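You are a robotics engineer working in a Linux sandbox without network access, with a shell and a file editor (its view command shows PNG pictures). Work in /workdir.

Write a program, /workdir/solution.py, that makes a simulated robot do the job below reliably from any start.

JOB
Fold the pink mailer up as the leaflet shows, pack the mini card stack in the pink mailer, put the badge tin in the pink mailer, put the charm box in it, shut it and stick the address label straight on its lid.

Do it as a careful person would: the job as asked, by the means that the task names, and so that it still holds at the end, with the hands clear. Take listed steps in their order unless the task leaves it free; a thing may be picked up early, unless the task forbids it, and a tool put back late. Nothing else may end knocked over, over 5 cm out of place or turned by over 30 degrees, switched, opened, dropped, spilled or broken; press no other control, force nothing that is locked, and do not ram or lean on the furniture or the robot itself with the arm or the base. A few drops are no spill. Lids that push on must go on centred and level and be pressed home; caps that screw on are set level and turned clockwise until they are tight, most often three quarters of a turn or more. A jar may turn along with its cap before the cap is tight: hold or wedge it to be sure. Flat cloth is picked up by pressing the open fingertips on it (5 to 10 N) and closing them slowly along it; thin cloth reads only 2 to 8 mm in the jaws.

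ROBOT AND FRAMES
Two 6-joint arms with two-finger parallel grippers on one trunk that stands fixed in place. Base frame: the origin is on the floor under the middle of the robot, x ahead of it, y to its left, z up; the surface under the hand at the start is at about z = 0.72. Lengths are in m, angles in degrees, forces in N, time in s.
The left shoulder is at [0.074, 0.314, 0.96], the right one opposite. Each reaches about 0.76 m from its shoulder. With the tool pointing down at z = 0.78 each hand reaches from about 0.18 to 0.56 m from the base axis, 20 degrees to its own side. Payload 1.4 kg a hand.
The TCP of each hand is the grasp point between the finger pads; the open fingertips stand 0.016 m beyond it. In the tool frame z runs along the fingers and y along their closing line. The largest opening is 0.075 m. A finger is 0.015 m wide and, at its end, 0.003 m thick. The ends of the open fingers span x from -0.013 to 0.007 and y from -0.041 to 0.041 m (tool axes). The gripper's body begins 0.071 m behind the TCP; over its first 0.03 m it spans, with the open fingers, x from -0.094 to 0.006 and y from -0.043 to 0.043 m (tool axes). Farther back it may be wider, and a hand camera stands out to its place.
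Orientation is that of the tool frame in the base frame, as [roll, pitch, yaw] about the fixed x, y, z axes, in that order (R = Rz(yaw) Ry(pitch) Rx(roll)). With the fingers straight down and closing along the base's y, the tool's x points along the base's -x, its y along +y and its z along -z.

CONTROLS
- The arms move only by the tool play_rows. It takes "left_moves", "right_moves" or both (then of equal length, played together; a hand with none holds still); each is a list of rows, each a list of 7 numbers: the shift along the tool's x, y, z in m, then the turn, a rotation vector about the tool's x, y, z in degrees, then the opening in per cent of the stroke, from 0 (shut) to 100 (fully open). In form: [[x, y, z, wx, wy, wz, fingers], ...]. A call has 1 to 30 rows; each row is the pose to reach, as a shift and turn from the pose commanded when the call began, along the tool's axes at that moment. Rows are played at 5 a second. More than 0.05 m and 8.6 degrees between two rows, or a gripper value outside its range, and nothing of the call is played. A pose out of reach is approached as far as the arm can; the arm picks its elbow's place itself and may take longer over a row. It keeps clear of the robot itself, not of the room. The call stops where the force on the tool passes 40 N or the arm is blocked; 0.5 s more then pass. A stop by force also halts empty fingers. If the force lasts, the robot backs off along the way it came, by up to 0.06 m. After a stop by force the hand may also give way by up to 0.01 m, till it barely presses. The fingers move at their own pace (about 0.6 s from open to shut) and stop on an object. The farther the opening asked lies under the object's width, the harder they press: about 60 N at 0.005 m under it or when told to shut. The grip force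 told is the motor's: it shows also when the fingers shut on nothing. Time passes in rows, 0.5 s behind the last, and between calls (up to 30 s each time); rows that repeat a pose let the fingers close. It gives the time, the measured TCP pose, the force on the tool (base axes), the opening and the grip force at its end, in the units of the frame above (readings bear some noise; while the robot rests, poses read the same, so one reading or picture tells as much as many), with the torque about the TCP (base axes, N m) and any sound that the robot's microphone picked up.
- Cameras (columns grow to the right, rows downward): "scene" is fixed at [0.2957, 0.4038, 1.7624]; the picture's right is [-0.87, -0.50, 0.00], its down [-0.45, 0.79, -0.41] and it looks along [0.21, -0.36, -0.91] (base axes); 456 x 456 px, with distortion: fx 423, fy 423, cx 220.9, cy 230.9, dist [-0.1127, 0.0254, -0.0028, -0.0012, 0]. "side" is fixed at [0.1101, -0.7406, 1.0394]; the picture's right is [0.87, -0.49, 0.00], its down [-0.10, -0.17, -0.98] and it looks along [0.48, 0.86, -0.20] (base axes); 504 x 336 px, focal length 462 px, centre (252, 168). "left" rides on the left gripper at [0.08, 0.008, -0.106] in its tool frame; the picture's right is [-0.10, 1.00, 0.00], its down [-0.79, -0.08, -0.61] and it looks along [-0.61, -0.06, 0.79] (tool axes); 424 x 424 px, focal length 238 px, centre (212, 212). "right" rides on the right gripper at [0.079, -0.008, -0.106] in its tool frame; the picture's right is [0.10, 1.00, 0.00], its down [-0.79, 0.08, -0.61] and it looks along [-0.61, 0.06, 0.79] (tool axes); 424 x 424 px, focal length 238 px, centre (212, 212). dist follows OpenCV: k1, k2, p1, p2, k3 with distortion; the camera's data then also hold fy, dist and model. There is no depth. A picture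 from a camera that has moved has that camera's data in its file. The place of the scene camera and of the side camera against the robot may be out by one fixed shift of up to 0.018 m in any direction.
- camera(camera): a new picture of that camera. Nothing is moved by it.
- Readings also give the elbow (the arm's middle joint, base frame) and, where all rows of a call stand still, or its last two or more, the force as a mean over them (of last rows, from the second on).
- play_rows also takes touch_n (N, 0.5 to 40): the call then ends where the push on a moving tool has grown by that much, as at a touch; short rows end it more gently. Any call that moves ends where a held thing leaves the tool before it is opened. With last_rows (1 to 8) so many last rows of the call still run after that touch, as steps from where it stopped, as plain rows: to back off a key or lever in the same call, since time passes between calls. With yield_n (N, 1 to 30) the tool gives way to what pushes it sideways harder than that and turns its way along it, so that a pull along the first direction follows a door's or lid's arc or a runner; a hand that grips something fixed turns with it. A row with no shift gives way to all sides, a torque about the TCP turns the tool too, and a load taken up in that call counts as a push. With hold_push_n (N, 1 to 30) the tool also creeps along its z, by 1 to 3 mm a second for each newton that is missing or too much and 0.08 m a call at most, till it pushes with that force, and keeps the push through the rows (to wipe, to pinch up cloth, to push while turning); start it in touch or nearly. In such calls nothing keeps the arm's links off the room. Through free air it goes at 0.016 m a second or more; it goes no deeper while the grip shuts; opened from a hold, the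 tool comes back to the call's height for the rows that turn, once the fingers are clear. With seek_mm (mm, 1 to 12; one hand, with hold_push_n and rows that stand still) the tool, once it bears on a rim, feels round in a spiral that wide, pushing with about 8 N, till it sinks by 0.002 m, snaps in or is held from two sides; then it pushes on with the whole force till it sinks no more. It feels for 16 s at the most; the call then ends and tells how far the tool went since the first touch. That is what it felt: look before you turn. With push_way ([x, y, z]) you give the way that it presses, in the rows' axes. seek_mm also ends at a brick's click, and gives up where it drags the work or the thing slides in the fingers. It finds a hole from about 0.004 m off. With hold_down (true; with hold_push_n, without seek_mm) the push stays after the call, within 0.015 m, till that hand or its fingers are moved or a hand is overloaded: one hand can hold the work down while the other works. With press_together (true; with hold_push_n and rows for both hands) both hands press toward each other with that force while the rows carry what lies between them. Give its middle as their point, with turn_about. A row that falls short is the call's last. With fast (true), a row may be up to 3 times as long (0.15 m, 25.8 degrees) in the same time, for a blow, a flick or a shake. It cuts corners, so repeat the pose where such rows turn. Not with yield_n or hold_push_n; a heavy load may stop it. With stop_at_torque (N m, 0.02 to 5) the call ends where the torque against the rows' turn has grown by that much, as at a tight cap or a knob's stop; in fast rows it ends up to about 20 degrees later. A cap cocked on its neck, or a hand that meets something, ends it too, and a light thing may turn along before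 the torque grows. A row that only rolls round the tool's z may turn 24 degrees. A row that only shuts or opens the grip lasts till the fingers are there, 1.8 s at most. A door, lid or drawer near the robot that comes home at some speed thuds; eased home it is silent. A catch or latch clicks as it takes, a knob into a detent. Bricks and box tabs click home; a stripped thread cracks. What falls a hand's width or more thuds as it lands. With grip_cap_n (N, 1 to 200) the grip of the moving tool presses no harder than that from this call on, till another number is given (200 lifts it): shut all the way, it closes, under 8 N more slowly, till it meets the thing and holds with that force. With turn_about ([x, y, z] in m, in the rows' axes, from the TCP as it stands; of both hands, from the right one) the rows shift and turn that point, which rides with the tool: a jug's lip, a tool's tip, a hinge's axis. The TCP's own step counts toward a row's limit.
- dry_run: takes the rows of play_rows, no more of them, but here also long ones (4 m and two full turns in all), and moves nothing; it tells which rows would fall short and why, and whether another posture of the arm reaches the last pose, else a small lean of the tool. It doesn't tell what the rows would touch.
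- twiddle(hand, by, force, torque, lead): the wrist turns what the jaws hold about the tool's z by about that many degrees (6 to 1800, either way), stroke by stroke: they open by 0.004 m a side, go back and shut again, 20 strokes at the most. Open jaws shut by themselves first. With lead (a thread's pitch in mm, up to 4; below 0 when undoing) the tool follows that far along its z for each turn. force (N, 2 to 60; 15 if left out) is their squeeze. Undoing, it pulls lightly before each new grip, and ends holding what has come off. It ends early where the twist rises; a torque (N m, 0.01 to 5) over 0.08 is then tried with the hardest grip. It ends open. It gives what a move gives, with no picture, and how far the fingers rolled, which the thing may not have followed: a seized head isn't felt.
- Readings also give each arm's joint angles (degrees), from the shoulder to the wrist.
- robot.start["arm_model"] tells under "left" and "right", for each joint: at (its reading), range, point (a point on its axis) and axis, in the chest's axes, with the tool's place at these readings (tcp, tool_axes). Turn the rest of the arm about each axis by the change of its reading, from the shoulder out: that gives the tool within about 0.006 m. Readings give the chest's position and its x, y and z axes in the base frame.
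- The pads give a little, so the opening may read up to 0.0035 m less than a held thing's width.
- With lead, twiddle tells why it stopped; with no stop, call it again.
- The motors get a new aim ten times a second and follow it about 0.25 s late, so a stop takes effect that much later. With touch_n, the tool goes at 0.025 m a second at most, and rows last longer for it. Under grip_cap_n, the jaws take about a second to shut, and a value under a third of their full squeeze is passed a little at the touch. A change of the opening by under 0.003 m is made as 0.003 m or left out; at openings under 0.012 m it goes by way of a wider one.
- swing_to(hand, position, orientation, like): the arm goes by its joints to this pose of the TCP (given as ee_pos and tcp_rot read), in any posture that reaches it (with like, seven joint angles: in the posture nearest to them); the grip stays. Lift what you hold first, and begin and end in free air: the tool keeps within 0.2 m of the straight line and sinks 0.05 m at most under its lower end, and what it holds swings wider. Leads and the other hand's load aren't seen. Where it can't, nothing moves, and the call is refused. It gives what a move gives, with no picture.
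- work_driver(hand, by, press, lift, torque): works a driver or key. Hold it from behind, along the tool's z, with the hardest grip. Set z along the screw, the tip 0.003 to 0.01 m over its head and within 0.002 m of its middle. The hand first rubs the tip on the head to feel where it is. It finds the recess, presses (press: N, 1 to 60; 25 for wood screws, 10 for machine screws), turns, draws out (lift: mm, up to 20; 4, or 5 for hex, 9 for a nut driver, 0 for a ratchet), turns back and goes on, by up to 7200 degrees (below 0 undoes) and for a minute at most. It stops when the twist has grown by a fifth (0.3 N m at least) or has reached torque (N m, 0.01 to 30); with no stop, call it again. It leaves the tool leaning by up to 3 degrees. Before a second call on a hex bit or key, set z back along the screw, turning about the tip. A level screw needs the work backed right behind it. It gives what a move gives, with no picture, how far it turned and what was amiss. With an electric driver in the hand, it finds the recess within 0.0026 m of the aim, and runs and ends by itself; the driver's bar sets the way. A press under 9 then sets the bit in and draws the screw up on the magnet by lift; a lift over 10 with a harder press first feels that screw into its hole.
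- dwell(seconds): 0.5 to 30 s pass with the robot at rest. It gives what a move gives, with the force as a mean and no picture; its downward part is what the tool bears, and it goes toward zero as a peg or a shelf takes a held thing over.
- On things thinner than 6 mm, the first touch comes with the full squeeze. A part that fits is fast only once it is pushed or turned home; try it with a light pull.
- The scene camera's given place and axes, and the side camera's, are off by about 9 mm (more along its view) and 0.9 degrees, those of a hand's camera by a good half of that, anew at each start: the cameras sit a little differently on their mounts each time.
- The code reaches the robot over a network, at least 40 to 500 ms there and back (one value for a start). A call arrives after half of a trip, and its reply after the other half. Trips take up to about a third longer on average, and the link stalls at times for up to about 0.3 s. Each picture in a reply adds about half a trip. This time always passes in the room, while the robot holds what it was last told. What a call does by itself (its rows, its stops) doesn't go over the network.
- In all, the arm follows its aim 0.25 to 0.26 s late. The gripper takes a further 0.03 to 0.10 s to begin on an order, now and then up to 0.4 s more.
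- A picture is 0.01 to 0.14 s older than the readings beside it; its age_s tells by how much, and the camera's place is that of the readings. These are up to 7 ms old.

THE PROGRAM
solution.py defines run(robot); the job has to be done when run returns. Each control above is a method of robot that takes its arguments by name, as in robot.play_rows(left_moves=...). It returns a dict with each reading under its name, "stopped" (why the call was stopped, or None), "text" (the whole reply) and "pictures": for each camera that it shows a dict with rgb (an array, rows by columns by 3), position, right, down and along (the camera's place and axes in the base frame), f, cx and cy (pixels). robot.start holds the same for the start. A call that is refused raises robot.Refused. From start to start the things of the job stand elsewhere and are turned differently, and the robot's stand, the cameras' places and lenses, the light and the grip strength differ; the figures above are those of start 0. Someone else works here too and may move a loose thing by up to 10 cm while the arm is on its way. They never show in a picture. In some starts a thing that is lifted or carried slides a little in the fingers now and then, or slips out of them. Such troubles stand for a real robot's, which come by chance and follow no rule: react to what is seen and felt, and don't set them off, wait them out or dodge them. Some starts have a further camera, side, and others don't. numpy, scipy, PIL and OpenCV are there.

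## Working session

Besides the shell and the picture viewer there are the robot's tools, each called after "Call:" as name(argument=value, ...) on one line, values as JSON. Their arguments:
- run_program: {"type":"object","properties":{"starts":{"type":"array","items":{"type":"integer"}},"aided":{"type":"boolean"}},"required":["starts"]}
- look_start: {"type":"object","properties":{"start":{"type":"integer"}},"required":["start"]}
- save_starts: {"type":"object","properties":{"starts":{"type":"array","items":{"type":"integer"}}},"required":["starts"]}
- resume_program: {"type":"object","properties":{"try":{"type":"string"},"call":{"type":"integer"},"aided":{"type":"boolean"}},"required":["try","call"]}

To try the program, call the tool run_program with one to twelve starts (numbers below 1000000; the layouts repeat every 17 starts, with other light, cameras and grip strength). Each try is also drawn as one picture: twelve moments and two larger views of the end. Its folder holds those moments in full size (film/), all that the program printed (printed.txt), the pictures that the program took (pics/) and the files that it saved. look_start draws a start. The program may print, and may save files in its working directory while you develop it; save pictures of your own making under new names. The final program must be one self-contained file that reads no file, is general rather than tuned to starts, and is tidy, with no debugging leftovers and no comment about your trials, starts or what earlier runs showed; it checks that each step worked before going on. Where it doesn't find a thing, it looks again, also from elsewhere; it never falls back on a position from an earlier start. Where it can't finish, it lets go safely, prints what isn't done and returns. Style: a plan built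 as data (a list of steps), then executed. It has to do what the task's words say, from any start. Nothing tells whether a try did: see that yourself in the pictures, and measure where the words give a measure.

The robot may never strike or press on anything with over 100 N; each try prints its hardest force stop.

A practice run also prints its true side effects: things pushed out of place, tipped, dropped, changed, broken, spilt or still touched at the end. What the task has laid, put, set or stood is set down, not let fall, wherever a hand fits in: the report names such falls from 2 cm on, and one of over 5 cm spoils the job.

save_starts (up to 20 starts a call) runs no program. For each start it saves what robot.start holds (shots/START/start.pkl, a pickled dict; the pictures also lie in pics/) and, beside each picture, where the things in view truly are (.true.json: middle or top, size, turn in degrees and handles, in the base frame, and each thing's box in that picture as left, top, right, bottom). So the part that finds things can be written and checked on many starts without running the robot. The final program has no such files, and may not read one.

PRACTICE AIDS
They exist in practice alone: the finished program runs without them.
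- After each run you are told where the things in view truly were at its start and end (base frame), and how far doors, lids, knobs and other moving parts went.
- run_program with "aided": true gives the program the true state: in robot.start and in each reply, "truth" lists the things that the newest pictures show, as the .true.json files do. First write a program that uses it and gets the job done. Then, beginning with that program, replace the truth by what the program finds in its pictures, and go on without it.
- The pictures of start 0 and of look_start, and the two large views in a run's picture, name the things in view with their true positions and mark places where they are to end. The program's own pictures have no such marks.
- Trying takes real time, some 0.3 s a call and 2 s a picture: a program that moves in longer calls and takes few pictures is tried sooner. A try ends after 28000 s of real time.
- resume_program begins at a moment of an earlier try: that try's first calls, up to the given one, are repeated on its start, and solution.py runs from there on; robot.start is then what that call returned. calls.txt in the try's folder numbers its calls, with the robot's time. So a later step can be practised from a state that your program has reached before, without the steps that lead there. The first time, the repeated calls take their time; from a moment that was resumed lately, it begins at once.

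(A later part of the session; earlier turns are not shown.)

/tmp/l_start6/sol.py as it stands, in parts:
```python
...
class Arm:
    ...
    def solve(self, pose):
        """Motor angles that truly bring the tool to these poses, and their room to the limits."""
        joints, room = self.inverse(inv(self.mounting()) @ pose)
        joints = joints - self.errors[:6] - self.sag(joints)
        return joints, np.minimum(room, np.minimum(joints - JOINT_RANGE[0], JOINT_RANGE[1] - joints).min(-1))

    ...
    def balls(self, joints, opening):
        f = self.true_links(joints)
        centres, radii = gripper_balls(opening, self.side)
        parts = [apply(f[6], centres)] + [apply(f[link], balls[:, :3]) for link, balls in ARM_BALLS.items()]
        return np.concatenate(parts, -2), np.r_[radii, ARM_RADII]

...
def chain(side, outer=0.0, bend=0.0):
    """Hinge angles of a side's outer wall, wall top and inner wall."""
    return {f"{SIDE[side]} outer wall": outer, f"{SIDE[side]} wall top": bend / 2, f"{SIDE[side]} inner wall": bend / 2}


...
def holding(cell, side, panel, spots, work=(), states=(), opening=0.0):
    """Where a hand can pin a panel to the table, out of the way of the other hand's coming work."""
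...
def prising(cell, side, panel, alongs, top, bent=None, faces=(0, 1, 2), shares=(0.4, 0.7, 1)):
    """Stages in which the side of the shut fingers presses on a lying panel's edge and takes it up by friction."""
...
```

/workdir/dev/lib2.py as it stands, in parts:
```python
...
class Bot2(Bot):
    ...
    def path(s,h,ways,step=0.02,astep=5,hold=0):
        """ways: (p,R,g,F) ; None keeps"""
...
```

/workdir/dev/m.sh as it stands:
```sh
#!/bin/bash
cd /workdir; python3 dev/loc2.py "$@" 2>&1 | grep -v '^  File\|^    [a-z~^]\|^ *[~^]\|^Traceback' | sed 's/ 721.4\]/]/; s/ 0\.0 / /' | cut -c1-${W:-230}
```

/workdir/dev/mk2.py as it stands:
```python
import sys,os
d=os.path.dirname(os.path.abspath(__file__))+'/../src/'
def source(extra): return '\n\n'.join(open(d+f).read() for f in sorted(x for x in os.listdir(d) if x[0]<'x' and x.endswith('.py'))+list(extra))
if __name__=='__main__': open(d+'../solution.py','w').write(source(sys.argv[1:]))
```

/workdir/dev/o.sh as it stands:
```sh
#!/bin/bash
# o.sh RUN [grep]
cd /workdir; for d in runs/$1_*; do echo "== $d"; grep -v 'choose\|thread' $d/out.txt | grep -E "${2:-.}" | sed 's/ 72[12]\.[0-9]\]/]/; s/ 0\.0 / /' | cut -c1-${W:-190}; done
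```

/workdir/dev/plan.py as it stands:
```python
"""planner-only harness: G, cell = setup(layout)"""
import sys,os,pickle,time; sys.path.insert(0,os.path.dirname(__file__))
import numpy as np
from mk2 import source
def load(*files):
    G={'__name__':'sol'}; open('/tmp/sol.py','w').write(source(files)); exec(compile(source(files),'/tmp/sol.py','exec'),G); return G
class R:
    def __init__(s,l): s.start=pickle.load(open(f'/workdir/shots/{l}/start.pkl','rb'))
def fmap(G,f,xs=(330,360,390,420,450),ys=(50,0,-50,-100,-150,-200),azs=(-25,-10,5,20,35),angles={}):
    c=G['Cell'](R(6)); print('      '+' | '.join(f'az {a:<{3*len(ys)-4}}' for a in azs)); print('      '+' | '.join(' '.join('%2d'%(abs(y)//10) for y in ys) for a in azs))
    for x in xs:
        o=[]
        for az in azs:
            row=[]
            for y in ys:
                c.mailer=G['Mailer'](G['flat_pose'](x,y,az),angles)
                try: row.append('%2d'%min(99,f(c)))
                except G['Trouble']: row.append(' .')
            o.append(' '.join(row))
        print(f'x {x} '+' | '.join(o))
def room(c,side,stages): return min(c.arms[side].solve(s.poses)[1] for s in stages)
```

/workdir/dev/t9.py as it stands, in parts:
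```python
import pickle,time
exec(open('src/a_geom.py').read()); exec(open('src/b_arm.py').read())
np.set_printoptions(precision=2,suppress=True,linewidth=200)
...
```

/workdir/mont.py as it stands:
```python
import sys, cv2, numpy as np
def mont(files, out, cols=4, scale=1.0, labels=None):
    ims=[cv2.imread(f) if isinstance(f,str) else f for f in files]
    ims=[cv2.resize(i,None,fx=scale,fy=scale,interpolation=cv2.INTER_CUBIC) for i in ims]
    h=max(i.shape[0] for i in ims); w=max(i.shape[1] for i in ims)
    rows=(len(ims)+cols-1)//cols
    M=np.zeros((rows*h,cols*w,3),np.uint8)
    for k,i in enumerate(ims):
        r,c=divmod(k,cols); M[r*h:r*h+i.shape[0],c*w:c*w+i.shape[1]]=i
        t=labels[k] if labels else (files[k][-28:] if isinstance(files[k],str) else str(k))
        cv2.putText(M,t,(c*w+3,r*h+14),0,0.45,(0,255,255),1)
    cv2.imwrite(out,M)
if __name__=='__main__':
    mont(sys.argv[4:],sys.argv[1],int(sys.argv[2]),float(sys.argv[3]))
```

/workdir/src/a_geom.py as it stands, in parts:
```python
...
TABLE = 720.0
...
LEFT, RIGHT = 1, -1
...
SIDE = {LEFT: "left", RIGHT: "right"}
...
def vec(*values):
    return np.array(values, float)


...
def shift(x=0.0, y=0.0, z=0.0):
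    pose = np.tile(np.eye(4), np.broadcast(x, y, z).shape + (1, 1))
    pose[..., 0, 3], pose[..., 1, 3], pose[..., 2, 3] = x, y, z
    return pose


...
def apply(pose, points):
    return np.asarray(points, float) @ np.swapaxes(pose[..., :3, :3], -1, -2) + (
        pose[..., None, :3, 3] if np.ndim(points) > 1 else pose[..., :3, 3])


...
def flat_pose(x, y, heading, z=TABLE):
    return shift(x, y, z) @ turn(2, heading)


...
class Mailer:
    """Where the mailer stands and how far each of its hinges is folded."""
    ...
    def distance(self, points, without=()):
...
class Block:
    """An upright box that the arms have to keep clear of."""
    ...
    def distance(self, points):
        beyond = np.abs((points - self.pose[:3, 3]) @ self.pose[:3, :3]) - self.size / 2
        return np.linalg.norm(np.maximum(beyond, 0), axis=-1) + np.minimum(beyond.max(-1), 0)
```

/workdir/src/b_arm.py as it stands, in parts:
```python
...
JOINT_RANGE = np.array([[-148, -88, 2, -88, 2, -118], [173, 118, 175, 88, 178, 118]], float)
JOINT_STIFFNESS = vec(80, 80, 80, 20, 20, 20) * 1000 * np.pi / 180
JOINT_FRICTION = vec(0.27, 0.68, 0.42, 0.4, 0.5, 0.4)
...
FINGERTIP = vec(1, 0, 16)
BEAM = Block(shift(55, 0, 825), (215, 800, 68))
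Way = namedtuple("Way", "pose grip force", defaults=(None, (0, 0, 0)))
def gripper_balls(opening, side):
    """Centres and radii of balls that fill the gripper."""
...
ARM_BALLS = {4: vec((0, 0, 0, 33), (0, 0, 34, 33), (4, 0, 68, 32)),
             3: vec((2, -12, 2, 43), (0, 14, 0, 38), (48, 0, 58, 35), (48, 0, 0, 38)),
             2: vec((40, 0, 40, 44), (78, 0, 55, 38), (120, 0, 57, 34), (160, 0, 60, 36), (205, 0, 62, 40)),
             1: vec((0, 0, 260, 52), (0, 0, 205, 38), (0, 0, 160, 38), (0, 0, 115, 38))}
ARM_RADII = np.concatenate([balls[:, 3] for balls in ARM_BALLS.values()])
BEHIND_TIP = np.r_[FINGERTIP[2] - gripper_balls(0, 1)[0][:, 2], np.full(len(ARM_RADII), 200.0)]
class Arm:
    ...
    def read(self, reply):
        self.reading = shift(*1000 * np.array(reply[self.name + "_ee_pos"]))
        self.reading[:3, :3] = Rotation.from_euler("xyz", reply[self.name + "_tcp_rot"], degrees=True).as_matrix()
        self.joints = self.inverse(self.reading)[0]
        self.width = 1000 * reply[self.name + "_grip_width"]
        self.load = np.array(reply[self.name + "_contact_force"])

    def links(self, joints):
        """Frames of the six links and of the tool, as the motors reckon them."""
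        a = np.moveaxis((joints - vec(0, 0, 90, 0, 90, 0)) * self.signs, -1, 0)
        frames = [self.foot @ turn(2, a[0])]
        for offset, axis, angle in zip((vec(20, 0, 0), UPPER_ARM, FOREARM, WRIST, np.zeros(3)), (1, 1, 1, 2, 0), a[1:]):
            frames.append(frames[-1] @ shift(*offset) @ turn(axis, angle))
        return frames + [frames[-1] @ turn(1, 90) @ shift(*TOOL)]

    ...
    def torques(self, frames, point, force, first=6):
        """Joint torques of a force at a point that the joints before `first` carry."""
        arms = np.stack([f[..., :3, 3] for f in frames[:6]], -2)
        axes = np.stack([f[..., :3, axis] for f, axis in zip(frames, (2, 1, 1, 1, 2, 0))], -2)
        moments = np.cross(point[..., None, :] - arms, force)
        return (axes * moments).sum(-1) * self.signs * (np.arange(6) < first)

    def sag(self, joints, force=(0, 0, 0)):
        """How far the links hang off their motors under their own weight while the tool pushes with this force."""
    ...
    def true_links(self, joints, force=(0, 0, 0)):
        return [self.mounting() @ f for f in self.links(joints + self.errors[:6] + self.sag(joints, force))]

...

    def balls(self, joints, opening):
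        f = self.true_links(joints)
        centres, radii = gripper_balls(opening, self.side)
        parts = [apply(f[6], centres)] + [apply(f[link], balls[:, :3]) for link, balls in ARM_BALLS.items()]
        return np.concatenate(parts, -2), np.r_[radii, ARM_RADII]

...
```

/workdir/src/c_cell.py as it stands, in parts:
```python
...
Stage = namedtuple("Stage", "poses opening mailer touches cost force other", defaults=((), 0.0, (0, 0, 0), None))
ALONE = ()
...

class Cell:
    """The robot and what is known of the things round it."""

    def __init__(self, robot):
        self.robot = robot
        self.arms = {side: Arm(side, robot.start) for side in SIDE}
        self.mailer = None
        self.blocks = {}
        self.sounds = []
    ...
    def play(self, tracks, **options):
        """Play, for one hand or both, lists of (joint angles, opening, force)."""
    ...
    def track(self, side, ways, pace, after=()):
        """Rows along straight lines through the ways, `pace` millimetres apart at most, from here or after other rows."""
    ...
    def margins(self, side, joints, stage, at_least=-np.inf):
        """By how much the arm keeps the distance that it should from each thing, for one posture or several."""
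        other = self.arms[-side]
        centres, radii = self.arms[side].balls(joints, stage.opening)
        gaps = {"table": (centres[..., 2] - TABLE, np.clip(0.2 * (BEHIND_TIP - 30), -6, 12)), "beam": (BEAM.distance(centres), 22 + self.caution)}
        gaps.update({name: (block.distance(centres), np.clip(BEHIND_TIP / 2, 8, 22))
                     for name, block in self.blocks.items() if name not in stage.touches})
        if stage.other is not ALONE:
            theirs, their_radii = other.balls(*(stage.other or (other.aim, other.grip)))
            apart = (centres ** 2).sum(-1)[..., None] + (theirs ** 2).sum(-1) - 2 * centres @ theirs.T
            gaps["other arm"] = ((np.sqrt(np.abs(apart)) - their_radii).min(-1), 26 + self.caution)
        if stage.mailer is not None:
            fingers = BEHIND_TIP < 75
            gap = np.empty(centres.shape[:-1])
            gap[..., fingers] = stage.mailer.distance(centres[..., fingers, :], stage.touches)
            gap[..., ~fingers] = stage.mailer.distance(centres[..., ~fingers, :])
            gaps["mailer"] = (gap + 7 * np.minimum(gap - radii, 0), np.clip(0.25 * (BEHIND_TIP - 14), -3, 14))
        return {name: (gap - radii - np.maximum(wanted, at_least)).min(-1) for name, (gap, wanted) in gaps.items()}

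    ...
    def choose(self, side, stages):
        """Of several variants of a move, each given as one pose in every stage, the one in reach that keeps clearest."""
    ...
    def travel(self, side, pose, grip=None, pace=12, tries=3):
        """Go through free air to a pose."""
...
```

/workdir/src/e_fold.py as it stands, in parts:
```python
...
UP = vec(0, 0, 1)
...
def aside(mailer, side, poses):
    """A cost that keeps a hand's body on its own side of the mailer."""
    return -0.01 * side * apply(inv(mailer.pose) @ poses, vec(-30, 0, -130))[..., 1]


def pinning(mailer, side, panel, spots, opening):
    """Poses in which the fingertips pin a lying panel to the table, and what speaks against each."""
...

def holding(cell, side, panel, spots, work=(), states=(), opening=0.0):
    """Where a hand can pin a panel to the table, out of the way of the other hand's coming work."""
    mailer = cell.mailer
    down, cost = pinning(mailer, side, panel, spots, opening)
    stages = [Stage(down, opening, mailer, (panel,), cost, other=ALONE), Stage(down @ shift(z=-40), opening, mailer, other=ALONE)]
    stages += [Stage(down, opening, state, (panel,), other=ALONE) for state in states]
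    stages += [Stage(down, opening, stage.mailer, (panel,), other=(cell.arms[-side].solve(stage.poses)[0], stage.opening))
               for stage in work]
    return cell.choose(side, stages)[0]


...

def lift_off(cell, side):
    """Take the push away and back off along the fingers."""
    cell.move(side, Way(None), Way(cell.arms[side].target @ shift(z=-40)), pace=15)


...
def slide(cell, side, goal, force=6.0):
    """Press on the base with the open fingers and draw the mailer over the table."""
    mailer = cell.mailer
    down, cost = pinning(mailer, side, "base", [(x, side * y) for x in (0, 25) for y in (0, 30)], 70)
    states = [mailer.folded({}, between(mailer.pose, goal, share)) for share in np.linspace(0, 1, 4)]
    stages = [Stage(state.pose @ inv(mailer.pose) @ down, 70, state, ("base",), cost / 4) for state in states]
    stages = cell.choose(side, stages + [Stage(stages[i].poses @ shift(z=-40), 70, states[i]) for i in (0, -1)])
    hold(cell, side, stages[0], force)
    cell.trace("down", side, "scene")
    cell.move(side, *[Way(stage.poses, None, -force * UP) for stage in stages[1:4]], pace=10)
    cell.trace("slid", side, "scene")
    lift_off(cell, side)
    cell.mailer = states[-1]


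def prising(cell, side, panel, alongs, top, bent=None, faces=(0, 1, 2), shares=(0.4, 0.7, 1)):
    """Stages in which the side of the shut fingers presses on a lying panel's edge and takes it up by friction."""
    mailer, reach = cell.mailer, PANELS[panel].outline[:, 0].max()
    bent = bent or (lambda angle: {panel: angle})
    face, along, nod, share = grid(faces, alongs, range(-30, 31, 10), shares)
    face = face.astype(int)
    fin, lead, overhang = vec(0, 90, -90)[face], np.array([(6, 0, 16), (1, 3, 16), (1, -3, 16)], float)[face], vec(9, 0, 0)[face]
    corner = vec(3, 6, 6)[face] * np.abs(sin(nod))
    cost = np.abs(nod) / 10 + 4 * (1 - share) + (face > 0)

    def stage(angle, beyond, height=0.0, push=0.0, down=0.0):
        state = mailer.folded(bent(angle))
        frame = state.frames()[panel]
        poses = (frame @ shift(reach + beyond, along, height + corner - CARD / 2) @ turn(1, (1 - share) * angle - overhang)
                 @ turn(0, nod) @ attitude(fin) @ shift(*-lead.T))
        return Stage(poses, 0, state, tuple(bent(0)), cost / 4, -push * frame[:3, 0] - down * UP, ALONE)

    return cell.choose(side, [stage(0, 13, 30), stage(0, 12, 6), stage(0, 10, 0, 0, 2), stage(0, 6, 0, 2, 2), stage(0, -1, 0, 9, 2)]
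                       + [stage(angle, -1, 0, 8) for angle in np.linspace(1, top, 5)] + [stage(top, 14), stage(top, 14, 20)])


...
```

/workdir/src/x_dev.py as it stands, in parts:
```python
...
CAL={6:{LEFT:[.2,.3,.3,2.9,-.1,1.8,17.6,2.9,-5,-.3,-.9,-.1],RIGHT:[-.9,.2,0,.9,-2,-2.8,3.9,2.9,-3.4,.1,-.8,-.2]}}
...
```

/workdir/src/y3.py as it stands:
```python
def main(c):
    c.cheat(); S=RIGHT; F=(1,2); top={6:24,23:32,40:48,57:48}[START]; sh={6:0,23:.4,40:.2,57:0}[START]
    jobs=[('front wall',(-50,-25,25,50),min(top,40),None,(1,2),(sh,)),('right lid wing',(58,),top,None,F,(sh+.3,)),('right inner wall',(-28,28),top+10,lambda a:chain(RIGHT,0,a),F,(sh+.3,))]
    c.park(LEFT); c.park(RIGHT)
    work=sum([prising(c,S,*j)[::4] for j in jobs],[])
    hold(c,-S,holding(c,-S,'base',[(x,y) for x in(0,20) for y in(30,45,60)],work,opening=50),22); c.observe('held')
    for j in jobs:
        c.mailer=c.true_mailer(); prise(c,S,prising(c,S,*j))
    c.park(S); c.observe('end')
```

```bash
cd /workdir && W=260 dev/o.sh 031 | grep -v '^  File\|^    [a-z~^]\|^ *[~^]'
```

```text
== runs/031_start23
#4 t10 held | [379.  35. 721.] -8.0 0 
   STOP #5 None ['row 13 (row 13: the arm would meet the other arm; short by 0.027 m and 5.0 degrees)']
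   STOP #7 None ['row 1 (row 1: the arm would meet the other arm; short by 0.029 m and 4.0 degrees)']
<run_path>.Trouble: no free path for the right hand
== runs/031_start40
#4 t11 held | [379.  35. 721.] -8.0 0 
   STOP #5 None ['row 13 (row 13: the arm would meet the other arm; short by 0.027 m and 5.0 degrees)']
   STOP #7 None ['row 1 (row 1: the arm would meet the other arm; short by 0.028 m and 4.0 degrees)']
<run_path>.Trouble: no free path for the right hand
== runs/031_start6
#4 t11 held | [379.  35. 721.] -8.0 0 
   STOP #5 None ['row 15 (row 15: the arm would meet the other arm; short by 0.023 m and 3.0 degrees)']
#9 t24 in tip[-119.9   48.3    3.7] err[-3.9 -1.7  3.7] F[-9.6 -4.   3.8] w0.0 | [379.  35. 721.] -8.0 0 
   STOP #10 None ['row 1 (row 1: the arm would meet the other arm; short by 0.011 m and 1.0 degrees)']
<run_path>.OutOfReach: a move fell short
```

```bash
cd /workdir && cat runs/031_start6/calls.txt; ls runs/031_start6/film runs/031_start6/pics; python3 mont.py v/a.png 2 1 runs/031_start6/film/end*.png 2>&1 | tail -1
```

```text
1 1.7 s play_rows
2 4.8 s play_rows
3 8.4 s play_rows
4 11.3 s play_rows
5 16.2 s play_rows
6 17.2 s swing_to
7 20.3 s play_rows
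8 21.8 s play_rows
9 23.8 s play_rows
10 24.9 s play_rows
11 25.9 s swing_to
runs/031_start6/film:
00_0s.png
01_0s.png
02_8s.png
03_8s.png
04_8s.png
05_16s.png
06_16s.png
07_22s.png
08_22s.png
09_22s.png
10_26s.png
11_26s.png

runs/031_start6/pics:
000_left.json
000_left.png
000_right.json
000_right.png
000_scene.json
000_scene.png
000_side.json
000_side.png
```

View /workdir/runs/031_start6/film/11_26s.png

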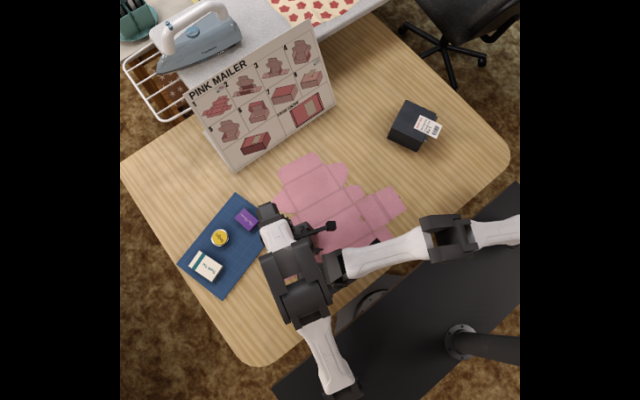

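```bash
cd /workdir && cat > /tmp/t.py <<'E'
import sys; sys.path.insert(0,'/workdir/dev')
from plan import *
G=load('x_dev.py'); globals().update(G)
c=Cell(R(6))
for k in SIDE: c.arms[k].errors[:12]=CAL[6][k]
c.mailer=Mailer(flat_pose(379,35,-8)); S=RIGHT
c.blocks['feeder']=Block(flat_pose(458,-385,24)@shift(32,0,38),(144,118,76))
top=24;sh=0;F=(1,2)
jobs=[('front wall',(-50,-25,25,50),min(top,40),None,(1,2),(sh,)),('right lid wing',(58,),top,None,F,(sh+.3,)),('right inner wall',(-28,28),top+10,lambda a:chain(RIGHT,0,a),F,(sh+.3,))]
W=[prising(c,S,*j) for j in jobs]; work=sum([w[::4] for w in W],[])
h=holding(c,-S,'base',[(x,y) for x in(0,20) for y in(30,45,60)],work,opening=50)
L,Rr=c.arms[LEFT],c.arms[RIGHT]; ql=L.solve(h.poses)[0]; print(ql)
Q=[Rr.solve(w.poses)[0] for w in W[0]]
for cal in(1,0):
  for k in SIDE: c.arms[k].errors[:12]=np.array(CAL[6][k])*cal
  for q in Q[::4]:
    ce,r=Rr.balls(q,0); t,tr=L.balls(ql,50); g=np.linalg.norm(ce[:,None]-t,axis=-1)-r[:,None]-tr; i,j=np.unravel_index(g.argmin(),g.shape); print(q,g.min().round(),i,j,ce[i],t[j])
E
python3 /tmp/t.py
```

```text
[ 17.4  44.6 107.6  26.6  69.8  82.6]
[ 66.9  59.9  62.3  56.4  91.3 -13.4] 55.0 59 65 [ 274.5  144.4 1004.5] [ 373.1  208.4 1064. ]
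[ 65.4  64.   61.3  53.3  91.4 -14.9] 36.0 44 40 [308.6 152.8 804.9] [373.6 140.  801.8]
[ 65.1  62.3  60.2  56.2  91.4 -15.2] 37.0 44 40 [311.2 152.4 824.3] [373.6 140.  801.8]
[ 66.9  59.9  62.3  56.4  91.3 -13.4] 51.0 59 65 [ 262.6  145.5 1005.9] [ 357.6  206.5 1066. ]
[ 65.4  64.   61.3  53.3  91.4 -14.9] 37.0 44 40 [298.6 154.1 807.1] [363.6 137.7 801.3]
[ 65.1  62.3  60.2  56.2  91.4 -15.2] 39.0 44 40 [301.5 153.8 826.4] [363.6 137.7 801.3]
```

```bash
cd /workdir && python3 - <<'E'
p='src/b_arm.py'; s=open(p).read()
a=s.index("    def balls"); 
s=s[:a]+'''    def balls(self, links, opening):
        centres, radii = gripper_balls(opening, self.side)
        parts = [apply(links[6], centres)] + [apply(links[i], balls[:, :3]) for i, balls in ARM_BALLS.items()]
        return np.concatenate(parts, -2), np.r_[radii, ARM_RADII]

    def strained(self, joints, force):
        """The motors' aim that makes the soft joints stand at these angles and push with this force."""
        if not np.any(force):
            return joints
        frames = self.links(joints)
        bend = self.torques(frames, apply(frames[6], FINGERTIP), vec(*force)) / JOINT_STIFFNESS
        return joints + bend + self.sag(joints) - self.sag(joints, force)

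    def compensated(self, joints, force):
        """The pose to command for these angles and this force, with a lead for the joints' friction."""
        self.drift = np.clip(self.drift + (joints - self.aim) / 0.15, -1, 1)
        self.aim, self.force = joints, np.asarray(force, float)
        aim = self.strained(joints, force) + JOINT_FRICTION * self.drift
        return self.links(np.clip(aim, JOINT_RANGE[0] + 0.5, JOINT_RANGE[1] - 0.5))[-1]
'''
open(p,'w').write(s)
p='src/c_cell.py'; s=open(p).read()
a=s.index("        other = self.arms[-side]\n        centres"); b=s.index("        if stage.mailer is not None:")
s=s[:a]+'''        arm, other = self.arms[side], self.arms[-side]
        centres, radii = arm.balls(arm.true_links(joints), stage.opening)
        aimed = arm.balls(arm.links(arm.strained(joints, stage.force)), stage.opening)[0]
        gaps = {"table": (centres[..., 2] - TABLE, np.clip(0.2 * (BEHIND_TIP - 30), -6, 12)),
                "beam": (np.minimum(BEAM.distance(centres), BEAM.distance(aimed) - self.caution), 16)}
        gaps.update({name: (block.distance(centres), np.clip(BEHIND_TIP / 2, 8, 22))
                     for name, block in self.blocks.items() if name not in stage.touches})
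        if stage.other is not ALONE:
            theirs, opening, force = stage.other or (other.aim, other.grip, other.force)
            gaps["other arm"] = (np.minimum(apart(centres, *other.balls(other.true_links(theirs), opening)),
                                            apart(aimed, *other.balls(other.links(other.strained(theirs, force)), opening))
                                            - self.caution), np.where(BEHIND_TIP < 200, 16, 26))
'''+s[b:]
s=s.replace('''class Cell:''','''def apart(points, centres, radii):
    """How far each point lies from the nearest of some balls."""
    squares = (points ** 2).sum(-1)[..., None] + (centres ** 2).sum(-1) - 2 * points @ centres.T
    return (np.sqrt(np.abs(squares)) - radii).min(-1)


class Cell:''')
open(p,'w').write(s)
p='src/e_fold.py'; s=open(p).read()
a=s.index("def holding"); b=s.index("def lift_off")
s=s[:a]+'''def holding(cell, side, panel, spots, work=(), states=(), opening=0.0, force=15.0):
    """Where a hand can pin a panel to the table, out of the way of the other hand's coming work."""
    down, cost = pinning(cell.mailer, side, panel, spots, opening)
    pin = Stage(down, opening, cell.mailer, (panel,), 0.0, -force * UP, ALONE)
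    stages = [pin._replace(cost=cost), Stage(down @ shift(z=-40), opening, cell.mailer, other=ALONE)]
    stages += [pin._replace(mailer=state) for state in states]
    stages += [pin._replace(mailer=stage.mailer, other=(cell.arms[-side].solve(stage.poses)[0], stage.opening, stage.force))
               for stage in work]
    return cell.choose(side, stages)[0]


def hold(cell, side, stage):
    down = stage.poses
    cell.travel(side, down @ shift(z=-40), stage.opening)
    rows = cell.track(side, [Way(shift(z=8) @ down)], 12)
    rows += cell.track(side, [Way(down), Way(None, None, stage.force)], 4, rows)
    cell.play({side: rows})


'''+s[b:]
s=s.replace("hold(cell, side, stages[0], force)","hold(cell, side, stages[0]._replace(force=-force * UP))")
s=s.replace("cost = np.abs(nod) / 10 + 4 * (1 - share) + (face > 0)","cost = np.abs(nod) / 10 + 4 * (1 - share) + (face > 0)")
s=s.replace("return Stage(poses, 0, state, tuple(bent(0)), cost / 4,","return Stage(poses, 0, state, tuple(bent(0)), cost / 4 + aside(mailer, side, poses) / 2,")
open(p,'w').write(s)
p='src/y3.py'; s=open(p).read()
s=s.replace("opening=50),22)","opening=50,force=22))")
open(p,'w').write(s)
E
dev/m.sh 6 x_dev.py y3.py film=2 | tail -30 | grep -v '^#' && python3 dev/mk2.py x_dev.py y3.py
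```

```text
   choose right 0.1s room 45 {} 90/90/0 90/95/0
   choose right 0.1s room 6 {} 0/0/10 1/-35/12
   choose right 0.1s room 43 {} 0/-0/0 0/-90/10
   choose left 0.4s room 11 {} 45/-135/30
   choose right 0.1s room 45 {} 90/90/0 90/95/0
   choose right 0.1s room 23 {} 0/0/20 1/-19/21
   choose right 0.1s room 43 {} 0/0/0 0/-90/10
near {'d': 0.035, 'who': ('right_rail', 'beam'), 'call': 6} hits []
```

Call:
run_program(starts=[6,23,40], aided=true)

```text
start 6: the program ran to its end; ended at 55 s after 20 calls; force stops 0; side effects: swap box is still touched; picture: runs/032_start6/film.png
truly, at the start (base frame, m): pink mailer middle [0.379, 0.035, 0.721], turned -98.0 degrees; mini card stack middle [0.535, 0.41, 0.734], turned 20.0 degrees; pink mailer inside top [0.383, 0.034, 0.723], turned -98.0 degrees; badge tin middle [0.579, 0.329, 0.734], turned 6.0 degrees; charm box middle [0.576, 0.234, 0.734], turned 11.0 degrees; address label middle [0.458, -0.385, 0.795], turned -66.0 degrees; pink mailer right front ear middle [0.284, -0.061, 0.721], turned to -0.0 degrees (shut 90.0, open 0.0); pink mailer front wall middle [0.297, 0.046, 0.721], turned to 0.0 degrees (shut 90.0, open 0.0); pink mailer right outer wall middle [0.363, -0.084, 0.721], turned to -0.0 degrees (shut 90.0, open 0.0); pink mailer right wall top middle [0.358, -0.118, 0.721], turned to -0.0 degrees (shut 90.0, open 0.0); pink mailer right inner wall middle [0.354, -0.152, 0.721], turned to -0.0 degrees (shut 90.0, open 0.0); pink mailer right back ear middle [0.445, -0.082, 0.721], turned to 0.0 degrees (shut 90.0, open 0.0); pink mailer back wall middle [0.461, 0.024, 0.721], turned to -0.0 degrees (shut 90.0, open 0.0); pink mailer left front ear middle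 [0.312, 0.152, 0.721], turned to -0.0 degrees (shut 90.0, open 0.0); pink mailer left outer wall middle [0.395, 0.154, 0.721], turned to -0.0 degrees (shut 90.0, open 0.0); pink mailer right lid wing middle [0.528, -0.086, 0.721], turned to 0.0 degrees (shut 90.0, open 0.0)
truly, at the end (base frame, m): pink mailer middle [0.385, 0.03, 0.722], turned -92.0 degrees; mini card stack middle [0.535, 0.41, 0.734], turned 20.0 degrees; pink mailer inside top [0.389, 0.03, 0.723], turned -92.0 degrees; badge tin middle [0.579, 0.329, 0.734], turned 6.0 degrees; charm box middle [0.576, 0.234, 0.734], turned 11.0 degrees; address label middle [0.458, -0.385, 0.795], turned -66.0 degrees; pink mailer left outer wall middle [0.39, 0.15, 0.722], turned to 0.1 degrees (shut 90.0, open 0.0); pink mailer left back ear middle [0.471, 0.134, 0.722], turned to 0.1 degrees (shut 90.0, open 0.0); pink mailer left wall top middle [0.392, 0.185, 0.722], turned to -0.0 degrees (shut 90.0, open 0.0); pink mailer back wall middle [0.468, 0.027, 0.722], turned to 0.1 degrees (shut 90.0, open 0.0); pink mailer left front ear middle [0.308, 0.141, 0.722], turned to 0.0 degrees (shut 90.0, open 0.0); pink mailer left inner wall middle [0.393, 0.219, 0.722], turned to -0.0 degrees (shut 90.0, open 0.0); pink mailer left lid wing middle [0.553, 0.123, 0.722], turned to 0.0 degrees (shut 90.0, open 0.0); pink mailer front wall middle [0.303, 0.033, 0.722], turned to 0.4 degrees (shut 90.0, open 0.0); pink mailer lid middle [0.55, 0.023, 0.722], turned to 0.1 degrees (shut 90.0, open 0.0); pink mailer right back ear middle [0.462, -0.081, 0.722], turned to 0.0 degrees (shut 90.0, open 0.0)
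truly, parts that move: pink mailer right front ear turns from 90 (shut) to 0 (open) degrees: -0 at the start, -0 to -0 on the way, 0 at the end; pink mailer front wall turns from 90 (shut) to 0 (open) degrees: 0 at the start, 0 to 5.8 on the way, 0.4 at the end; pink mailer right outer wall turns from 90 (shut) to 0 (open) degrees: -0 at the start, -0 to 0.5 on the way, 0.5 at the end; pink mailer right wall top turns from 90 (shut) to 0 (open) degrees: -0 at the start, -0 to 0.2 on the way, 0.2 at the end; pink mailer right inner wall turns from 90 (shut) to 0 (open) degrees: -0 at the start, -0 to 0.1 on the way, 0.1 at the end; pink mailer right back ear turns from 90 (shut) to 0 (open) degrees: 0 at the start, 0 to 0 on the way, 0 at the end; pink mailer back wall turns from 90 (shut) to 0 (open) degrees: -0 at the start, -0 to 2.5 on the way, 0.1 at the end; pink mailer left front ear turns from 90 (shut) to 0 (open) degrees: -0 at the start, -0 to -0 on the way, 0 at the end

start 23: the program ran to its end; ended at 51 s after 20 calls; force stops 0; side effects: swap box is still touched; picture: runs/032_start23/film.png
truly, at the start (base frame, m): pink mailer middle [0.379, 0.035, 0.721], turned -98.0 degrees; mini card stack middle [0.535, 0.41, 0.734], turned 20.0 degrees; pink mailer inside top [0.383, 0.034, 0.723], turned -98.0 degrees; badge tin middle [0.579, 0.329, 0.734], turned 6.0 degrees; charm box middle [0.576, 0.234, 0.734], turned 11.0 degrees; address label middle [0.458, -0.385, 0.795], turned -66.0 degrees; pink mailer right front ear middle [0.284, -0.061, 0.721], turned to -0.0 degrees (shut 90.0, open 0.0); pink mailer front wall middle [0.297, 0.046, 0.721], turned to 0.0 degrees (shut 90.0, open 0.0); pink mailer right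 outer wall middle [0.363, -0.084, 0.721], turned to -0.0 degrees (shut 90.0, open 0.0); pink mailer right wall top middle [0.358, -0.118, 0.721], turned to -0.0 degrees (shut 90.0, open 0.0); pink mailer right inner wall middle [0.354, -0.152, 0.721], turned to -0.0 degrees (shut 90.0, open 0.0); pink mailer right back ear middle [0.445, -0.082, 0.721], turned to 0.0 degrees (shut 90.0, open 0.0); pink mailer back wall middle [0.461, 0.024, 0.721], turned to -0.0 degrees (shut 90.0, open 0.0); pink mailer left front ear middle [0.312, 0.152, 0.721], turned to -0.0 degrees (shut 90.0, open 0.0); pink mailer left outer wall middle [0.395, 0.154, 0.721], turned to -0.0 degrees (shut 90.0, open 0.0); pink mailer right lid wing middle [0.528, -0.086, 0.721], turned to 0.0 degrees (shut 90.0, open 0.0)
truly, at the end (base frame, m): pink mailer middle [0.384, 0.03, 0.722], turned -93.0 degrees; mini card stack middle [0.535, 0.41, 0.734], turned 20.0 degrees; pink mailer inside top [0.388, 0.03, 0.723], turned -93.0 degrees; badge tin middle [0.579, 0.329, 0.734], turned 6.0 degrees; charm box middle [0.576, 0.234, 0.734], turned 11.0 degrees; address label middle [0.458, -0.385, 0.795], turned -66.0 degrees; pink mailer left outer wall middle [0.39, 0.15, 0.722], turned to 0.2 degrees (shut 90.0, open 0.0); pink mailer left back ear middle [0.471, 0.134, 0.722], turned to 0.1 degrees (shut 90.0, open 0.0); pink mailer left wall top middle [0.392, 0.185, 0.722], turned to -0.0 degrees (shut 90.0, open 0.0); pink mailer back wall middle [0.467, 0.027, 0.722], turned to 0.1 degrees (shut 90.0, open 0.0); pink mailer left inner wall middle [0.393, 0.219, 0.722], turned to -0.0 degrees (shut 90.0, open 0.0); pink mailer left front ear middle [0.308, 0.142, 0.722], turned to 0.0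 degrees (shut 90.0, open 0.0); pink mailer left lid wing middle [0.553, 0.123, 0.722], turned to 0.0 degrees (shut 90.0, open 0.0); pink mailer front wall middle [0.302, 0.034, 0.722], turned to 0.0 degrees (shut 90.0, open 0.0); pink mailer lid middle [0.549, 0.023, 0.722], turned to 0.4 degrees (shut 90.0, open 0.0); pink mailer right back ear middle [0.461, -0.081, 0.722], turned to 0.0 degrees (shut 90.0, open 0.0)
truly, parts that move: pink mailer right front ear turns from 90 (shut) to 0 (open) degrees: -0 at the start, -0 to 0.2 on the way, 0.2 at the end; pink mailer front wall turns from 90 (shut) to 0 (open) degrees: 0 at the start, 0 to 0 on the way, 0 at the end; pink mailer right outer wall turns from 90 (shut) to 0 (open) degrees: -0 at the start, -0 to 0.2 on the way, -0 at the end; pink mailer right wall top turns from 90 (shut) to 0 (open) degrees: -0 at the start, -0 to 0.2 on the way, 0.2 at the end; pink mailer right inner wall turns from 90 (shut) to 0 (open) degrees: -0 at the start, -0 to 0.4 on the way, 0.4 at the end; pink mailer right back ear turns from 90 (shut) to 0 (open) degrees: 0 at the start, 0 to 0 on the way, 0 at the end; pink mailer back wall turns from 90 (shut) to 0 (open) degrees: -0 at the start, -0 to 0.2 on the way, 0.1 at the end; pink mailer left front ear turns from 90 (shut) to 0 (open) degrees: -0 at the start, -0 to -0 on the way, 0 at the end

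start 40: the program ran to its end; ended at 57 s after 20 calls; force stops 0; side effects: swap box is still touched; picture: runs/032_start40/film.png
truly, at the start (base frame, m): pink mailer middle [0.379, 0.035, 0.721], turned -98.0 degrees; mini card stack middle [0.535, 0.41, 0.734], turned 20.0 degrees; pink mailer inside top [0.383, 0.035, 0.723], turned -98.0 degrees; badge tin middle [0.579, 0.329, 0.734], turned 6.0 degrees; charm box middle [0.576, 0.234, 0.734], turned 11.0 degrees; address label middle [0.458, -0.384, 0.795], turned -66.0 degrees; pink mailer right front ear middle [0.284, -0.061, 0.721], turned to -0.0 degrees (shut 90.0, open 0.0); pink mailer front wall middle [0.297, 0.046, 0.721], turned to 0.0 degrees (shut 90.0, open 0.0); pink mailer right outer wall middle [0.363, -0.084, 0.721], turned to -0.0 degrees (shut 90.0, open 0.0); pink mailer right wall top middle [0.358, -0.118, 0.721], turned to -0.0 degrees (shut 90.0, open 0.0); pink mailer right inner wall middle [0.354, -0.152, 0.721], turned to -0.0 degrees (shut 90.0, open 0.0); pink mailer right back ear middle [0.445, -0.082, 0.721], turned to 0.0 degrees (shut 90.0, open 0.0); pink mailer back wall middle [0.461, 0.024, 0.721], turned to -0.0 degrees (shut 90.0, open 0.0); pink mailer left front ear middle [0.312, 0.153, 0.721], turned to -0.0 degrees (shut 90.0, open 0.0); pink mailer left outer wall middle [0.395, 0.154, 0.721], turned to -0.0 degrees (shut 90.0, open 0.0); pink mailer right lid wing middle [0.528, -0.086, 0.721], turned to 0.0 degrees (shut 90.0, open 0.0)
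truly, at the end (base frame, m): pink mailer middle [0.385, 0.03, 0.722], turned -92.0 degrees; mini card stack middle [0.535, 0.41, 0.734], turned 20.0 degrees; pink mailer inside top [0.389, 0.03, 0.723], turned -92.0 degrees; badge tin middle [0.579, 0.329, 0.734], turned 6.0 degrees; charm box middle [0.576, 0.234, 0.734], turned 11.0 degrees; address label middle [0.458, -0.384, 0.795], turned -66.0 degrees; pink mailer left back ear middle [0.47, 0.135, 0.722], turned to 0.2 degrees (shut 90.0, open 0.0); pink mailer left outer wall middle [0.389, 0.15, 0.722], turned to 0.1 degrees (shut 90.0, open 0.0); pink mailer back wall middle [0.468, 0.027, 0.722], turned to 0.1 degrees (shut 90.0, open 0.0); pink mailer left wall top middle [0.389, 0.184, 0.722], turned to -0.0 degrees (shut 90.0, open 0.0); pink mailer left inner wall middle [0.39, 0.218, 0.722], turned to -0.0 degrees (shut 90.0, open 0.0); pink mailer left front ear middle [0.307, 0.139, 0.722], turned to 0.1 degrees (shut 90.0, open 0.0); pink mailer left lid wing middle [0.552, 0.125, 0.722], turned to 0.0 degrees (shut 90.0, open 0.0); pink mailer front wall middle [0.303, 0.032, 0.722], turned to 0.0 degrees (shut 90.0, open 0.0); pink mailer lid middle [0.55, 0.025, 0.722], turned to -0.1 degrees (shut 90.0, open 0.0); pink mailer right back ear middle [0.464, -0.08, 0.722], turned to 0.3 degrees (shut 90.0, open 0.0)
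truly, parts that move: pink mailer right front ear turns from 90 (shut) to 0 (open) degrees: -0 at the start, -0 to -0 on the way, 0 at the end; pink mailer front wall turns from 90 (shut) to 0 (open) degrees: 0 at the start, -0.1 to 0 on the way, 0 at the end; pink mailer right outer wall turns from 90 (shut) to 0 (open) degrees: -0 at the start, -0 to 0.3 on the way, 0.3 at the end; pink mailer right wall top turns from 90 (shut) to 0 (open) degrees: -0 at the start, -0 to 0.1 on the way, 0 at the end; pink mailer right inner wall turns from 90 (shut) to 0 (open) degrees: -0 at the start, -0 to 0.3 on the way, 0.1 at the end; pink mailer right back ear turns from 90 (shut) to 0 (open) degrees: 0 at the start, 0 to 0.3 on the way, 0.3 at the end; pink mailer back wall turns from 90 (shut) to 0 (open) degrees: -0 at the start, -0 to 0.2 on the way, 0.1 at the end; pink mailer left front ear turns from 90 (shut) to 0 (open) degrees: -0 at the start, -0 to 0.1 on the way, 0.1 at the end
```

```bash
cd /workdir && W=260 dev/o.sh 032 | grep -v '^  File\|^    [a-z~^]\|^ *[~^]'
```

```text
== runs/032_start23
#4 t11 held | [379.  35. 722.] -8.0 0 
#7 t17 in tip[-112.5  -58.9    2.9] err[ 3.5 -8.9  2.9] F[-5.2 -1.1  0.5] w0.0 | [382.  32. 722.] -5.0 0 
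#8 t22 up tip[-81.5 -46.1  28.4] err[25.9  3.9 -5.1] F[-2.1 -2.9  0.5] w0.0 | [384.  31. 722.] -4.0 0 
#9 t23 off tip[-109.6  -51.6   55.8] err[-0.1 -1.6 -2.6] F[-0.4 -0.1 -1.8] w0.0 | [384.  31. 722.] -4.0 0 
#12 t29 in tip[ 172.3 -118.5    7.3] err[-0.5 14.2  4.1] F[-0.4 -4.9  1. ] w0.0 | [385.  30. 722.] -3.0 0 
#13 t34 up tip[162.8 -91.3  21.2] err[ -9.9  32.4 -10.7] F[-3.8 -2.4  1.2] w0.0 | [385.  30. 722.] -2.0 0 l=0.5
#14 t35 off tip[ 172.3 -126.1   55.1] err[-0.4 -0.3 -1.7] F[-3.5 -3.4 -0.1] w0.0 | [385.  30. 722.] -2.0 0 l~=0.5
#17 t41 in tip[ -30.5 -215.1    0.4] err[-2.5  5.5  0.4] F[-1.4 -6.5  1.9] w0.0 | [385.  31. 722.] -3.0 0 l~=0.5
#18 t46 up tip[ -23.6 -181.9   31.7] err[  4.4  23.7 -12.4] F[-2.4 -0.6  0.5] w0.0 | [384.  31. 722.] -3.0 0 l~=0.5
#19 t48 off tip[ -27.9 -202.    68.7] err[ 0.1  1.3 -0.3] F[ 0.1  0.2 -1.7] w0.0 | [384.  31. 722.] -3.0 0 l~=0.5
#20 t51 end | [384.  30. 722.] -3.0 0 
== runs/032_start40
#4 t12 held | [379.  35. 722.] -8.0 0 
#7 t18 in tip[-112.6  -57.     2.7] err[ 3.4 -7.   2.7] F[-6.2 -4.   1.7] w0.0 | [382.  33. 722.] -5.0 0 
#8 t24 up tip[-80.2 -49.3  32.8] err[22.3  0.7 -7.5] F[-1.6 -1.6  1. ] w0.0 | [384.  31. 722.] -4.0 0 
#9 t25 off tip[-100.4  -50.4   64.3] err[ 0.7 -0.4 -1. ] F[-1.5 -0.7 -1.4] w0.0 | [384.  31. 722.] -4.0 0 
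#12 t32 in tip[ 168.1 -114.3    8.7] err[-4.7 18.4  5.3] F[-2.5 -4.7  1.9] w0.0 | [386.  29. 722.] -1.0 0 
#13 t37 up tip[158.8 -89.5  22.2] err[-13.8  24.5 -20.9] F[-3.4 -2.3  0.5] w0.0 | [386.  29. 722.] -1.0 0 
#14 t39 off tip[ 173.3 -108.2   70.5] err[0.7 1.  2.9] F[-4.1 -4.   0.4] w0.0 | [386.  29. 722.] -1.0 0 
#17 t46 in tip[ -33.  -215.1    0.1] err[-5.   5.6  0.1] F[-2.9 -7.1  1.1] w0.0 | [385.  30. 722.] -2.0 0 
#18 t52 up tip[ -26.1 -174.6   40.5] err[  1.9  18.2 -15.4] F[-2.  -2.4  0.2] w0.0 | [385.  30. 722.] -2.0 0 
#19 t53 off tip[ -28.6 -183.7   78.4] err[-0.6  0.  -0.9] F[-3.3 -2.8 -0.5] w0.0 | [385.  30. 722.] -2.0 0 
#20 t56 end | [385.  30. 722.] -2.0 0 
== runs/032_start6
#4 t12 held | [379.  35. 722.] -8.0 0 
#7 t19 in tip[-111.9  -57.6    2.8] err[ 4.1 -7.6  2.8] F[-5.8 -2.2  1.5] w0.0 | [383.  32. 721.] -5.0 0 
#8 t23 up tip[-108.8  -59.3   17.3] err[ 2.5 -9.3 -7.8] F[-3.1 -0.5 -2.8] w0.0 | [384.  31. 724.] -4.0 2 fw=5.8 bw=2.5 low=0.5
#9 t25 off tip[-117.9  -49.3   48.5] err[-1.1  0.7 -1. ] F[-0.3  2.1 -0.9] w0.0 | [384.  31. 722.] -4.0 0 fw=0.5
#12 t32 in tip[ 169.1 -118.9    4.8] err[-3.7 13.8  2.3] F[-3.8 -6.3  4. ] w0.0 | [386.  30. 722.] -2.0 0 
#13 t37 up tip[ 170.  -116.7   17.5] err[-2.7 11.3 -6.6] F[-2.8 -5.8  0.9] w0.0 | [386.  30. 722.] -2.0 0 bw=1.2 rlw=10
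#14 t39 off tip[ 169.7 -132.8   43.7] err[-2.9  0.7 -4.7] F[-0.1 -0.6 -1.3] w0.0 | [386.  30. 722.] -2.0 0 
#17 t45 in tip[ -32.2 -216.1    0.4] err[-4.2  4.5  0.4] F[-2.8 -6.6  0.3] w0.0 | [385.  30. 722.] -2.0 0 
#18 t50 up tip[ -21.5 -186.8   33.4] err[ 6.5 24.2 -2.7] F[-1.7 -1.7  0.2] w0.0 | [385.  30. 722.] -2.0 0 row=0.5
#19 t52 off tip[ -29.7 -212.2   60.2] err[-1.7  0.  -0.8] F[ 0.2 -0.5 -1.7] w0.0 | [385.  30. 722.] -2.0 0 row=0.5
#20 t54 end | [385.  30. 722.] -2.0 0 row~=0.5
```

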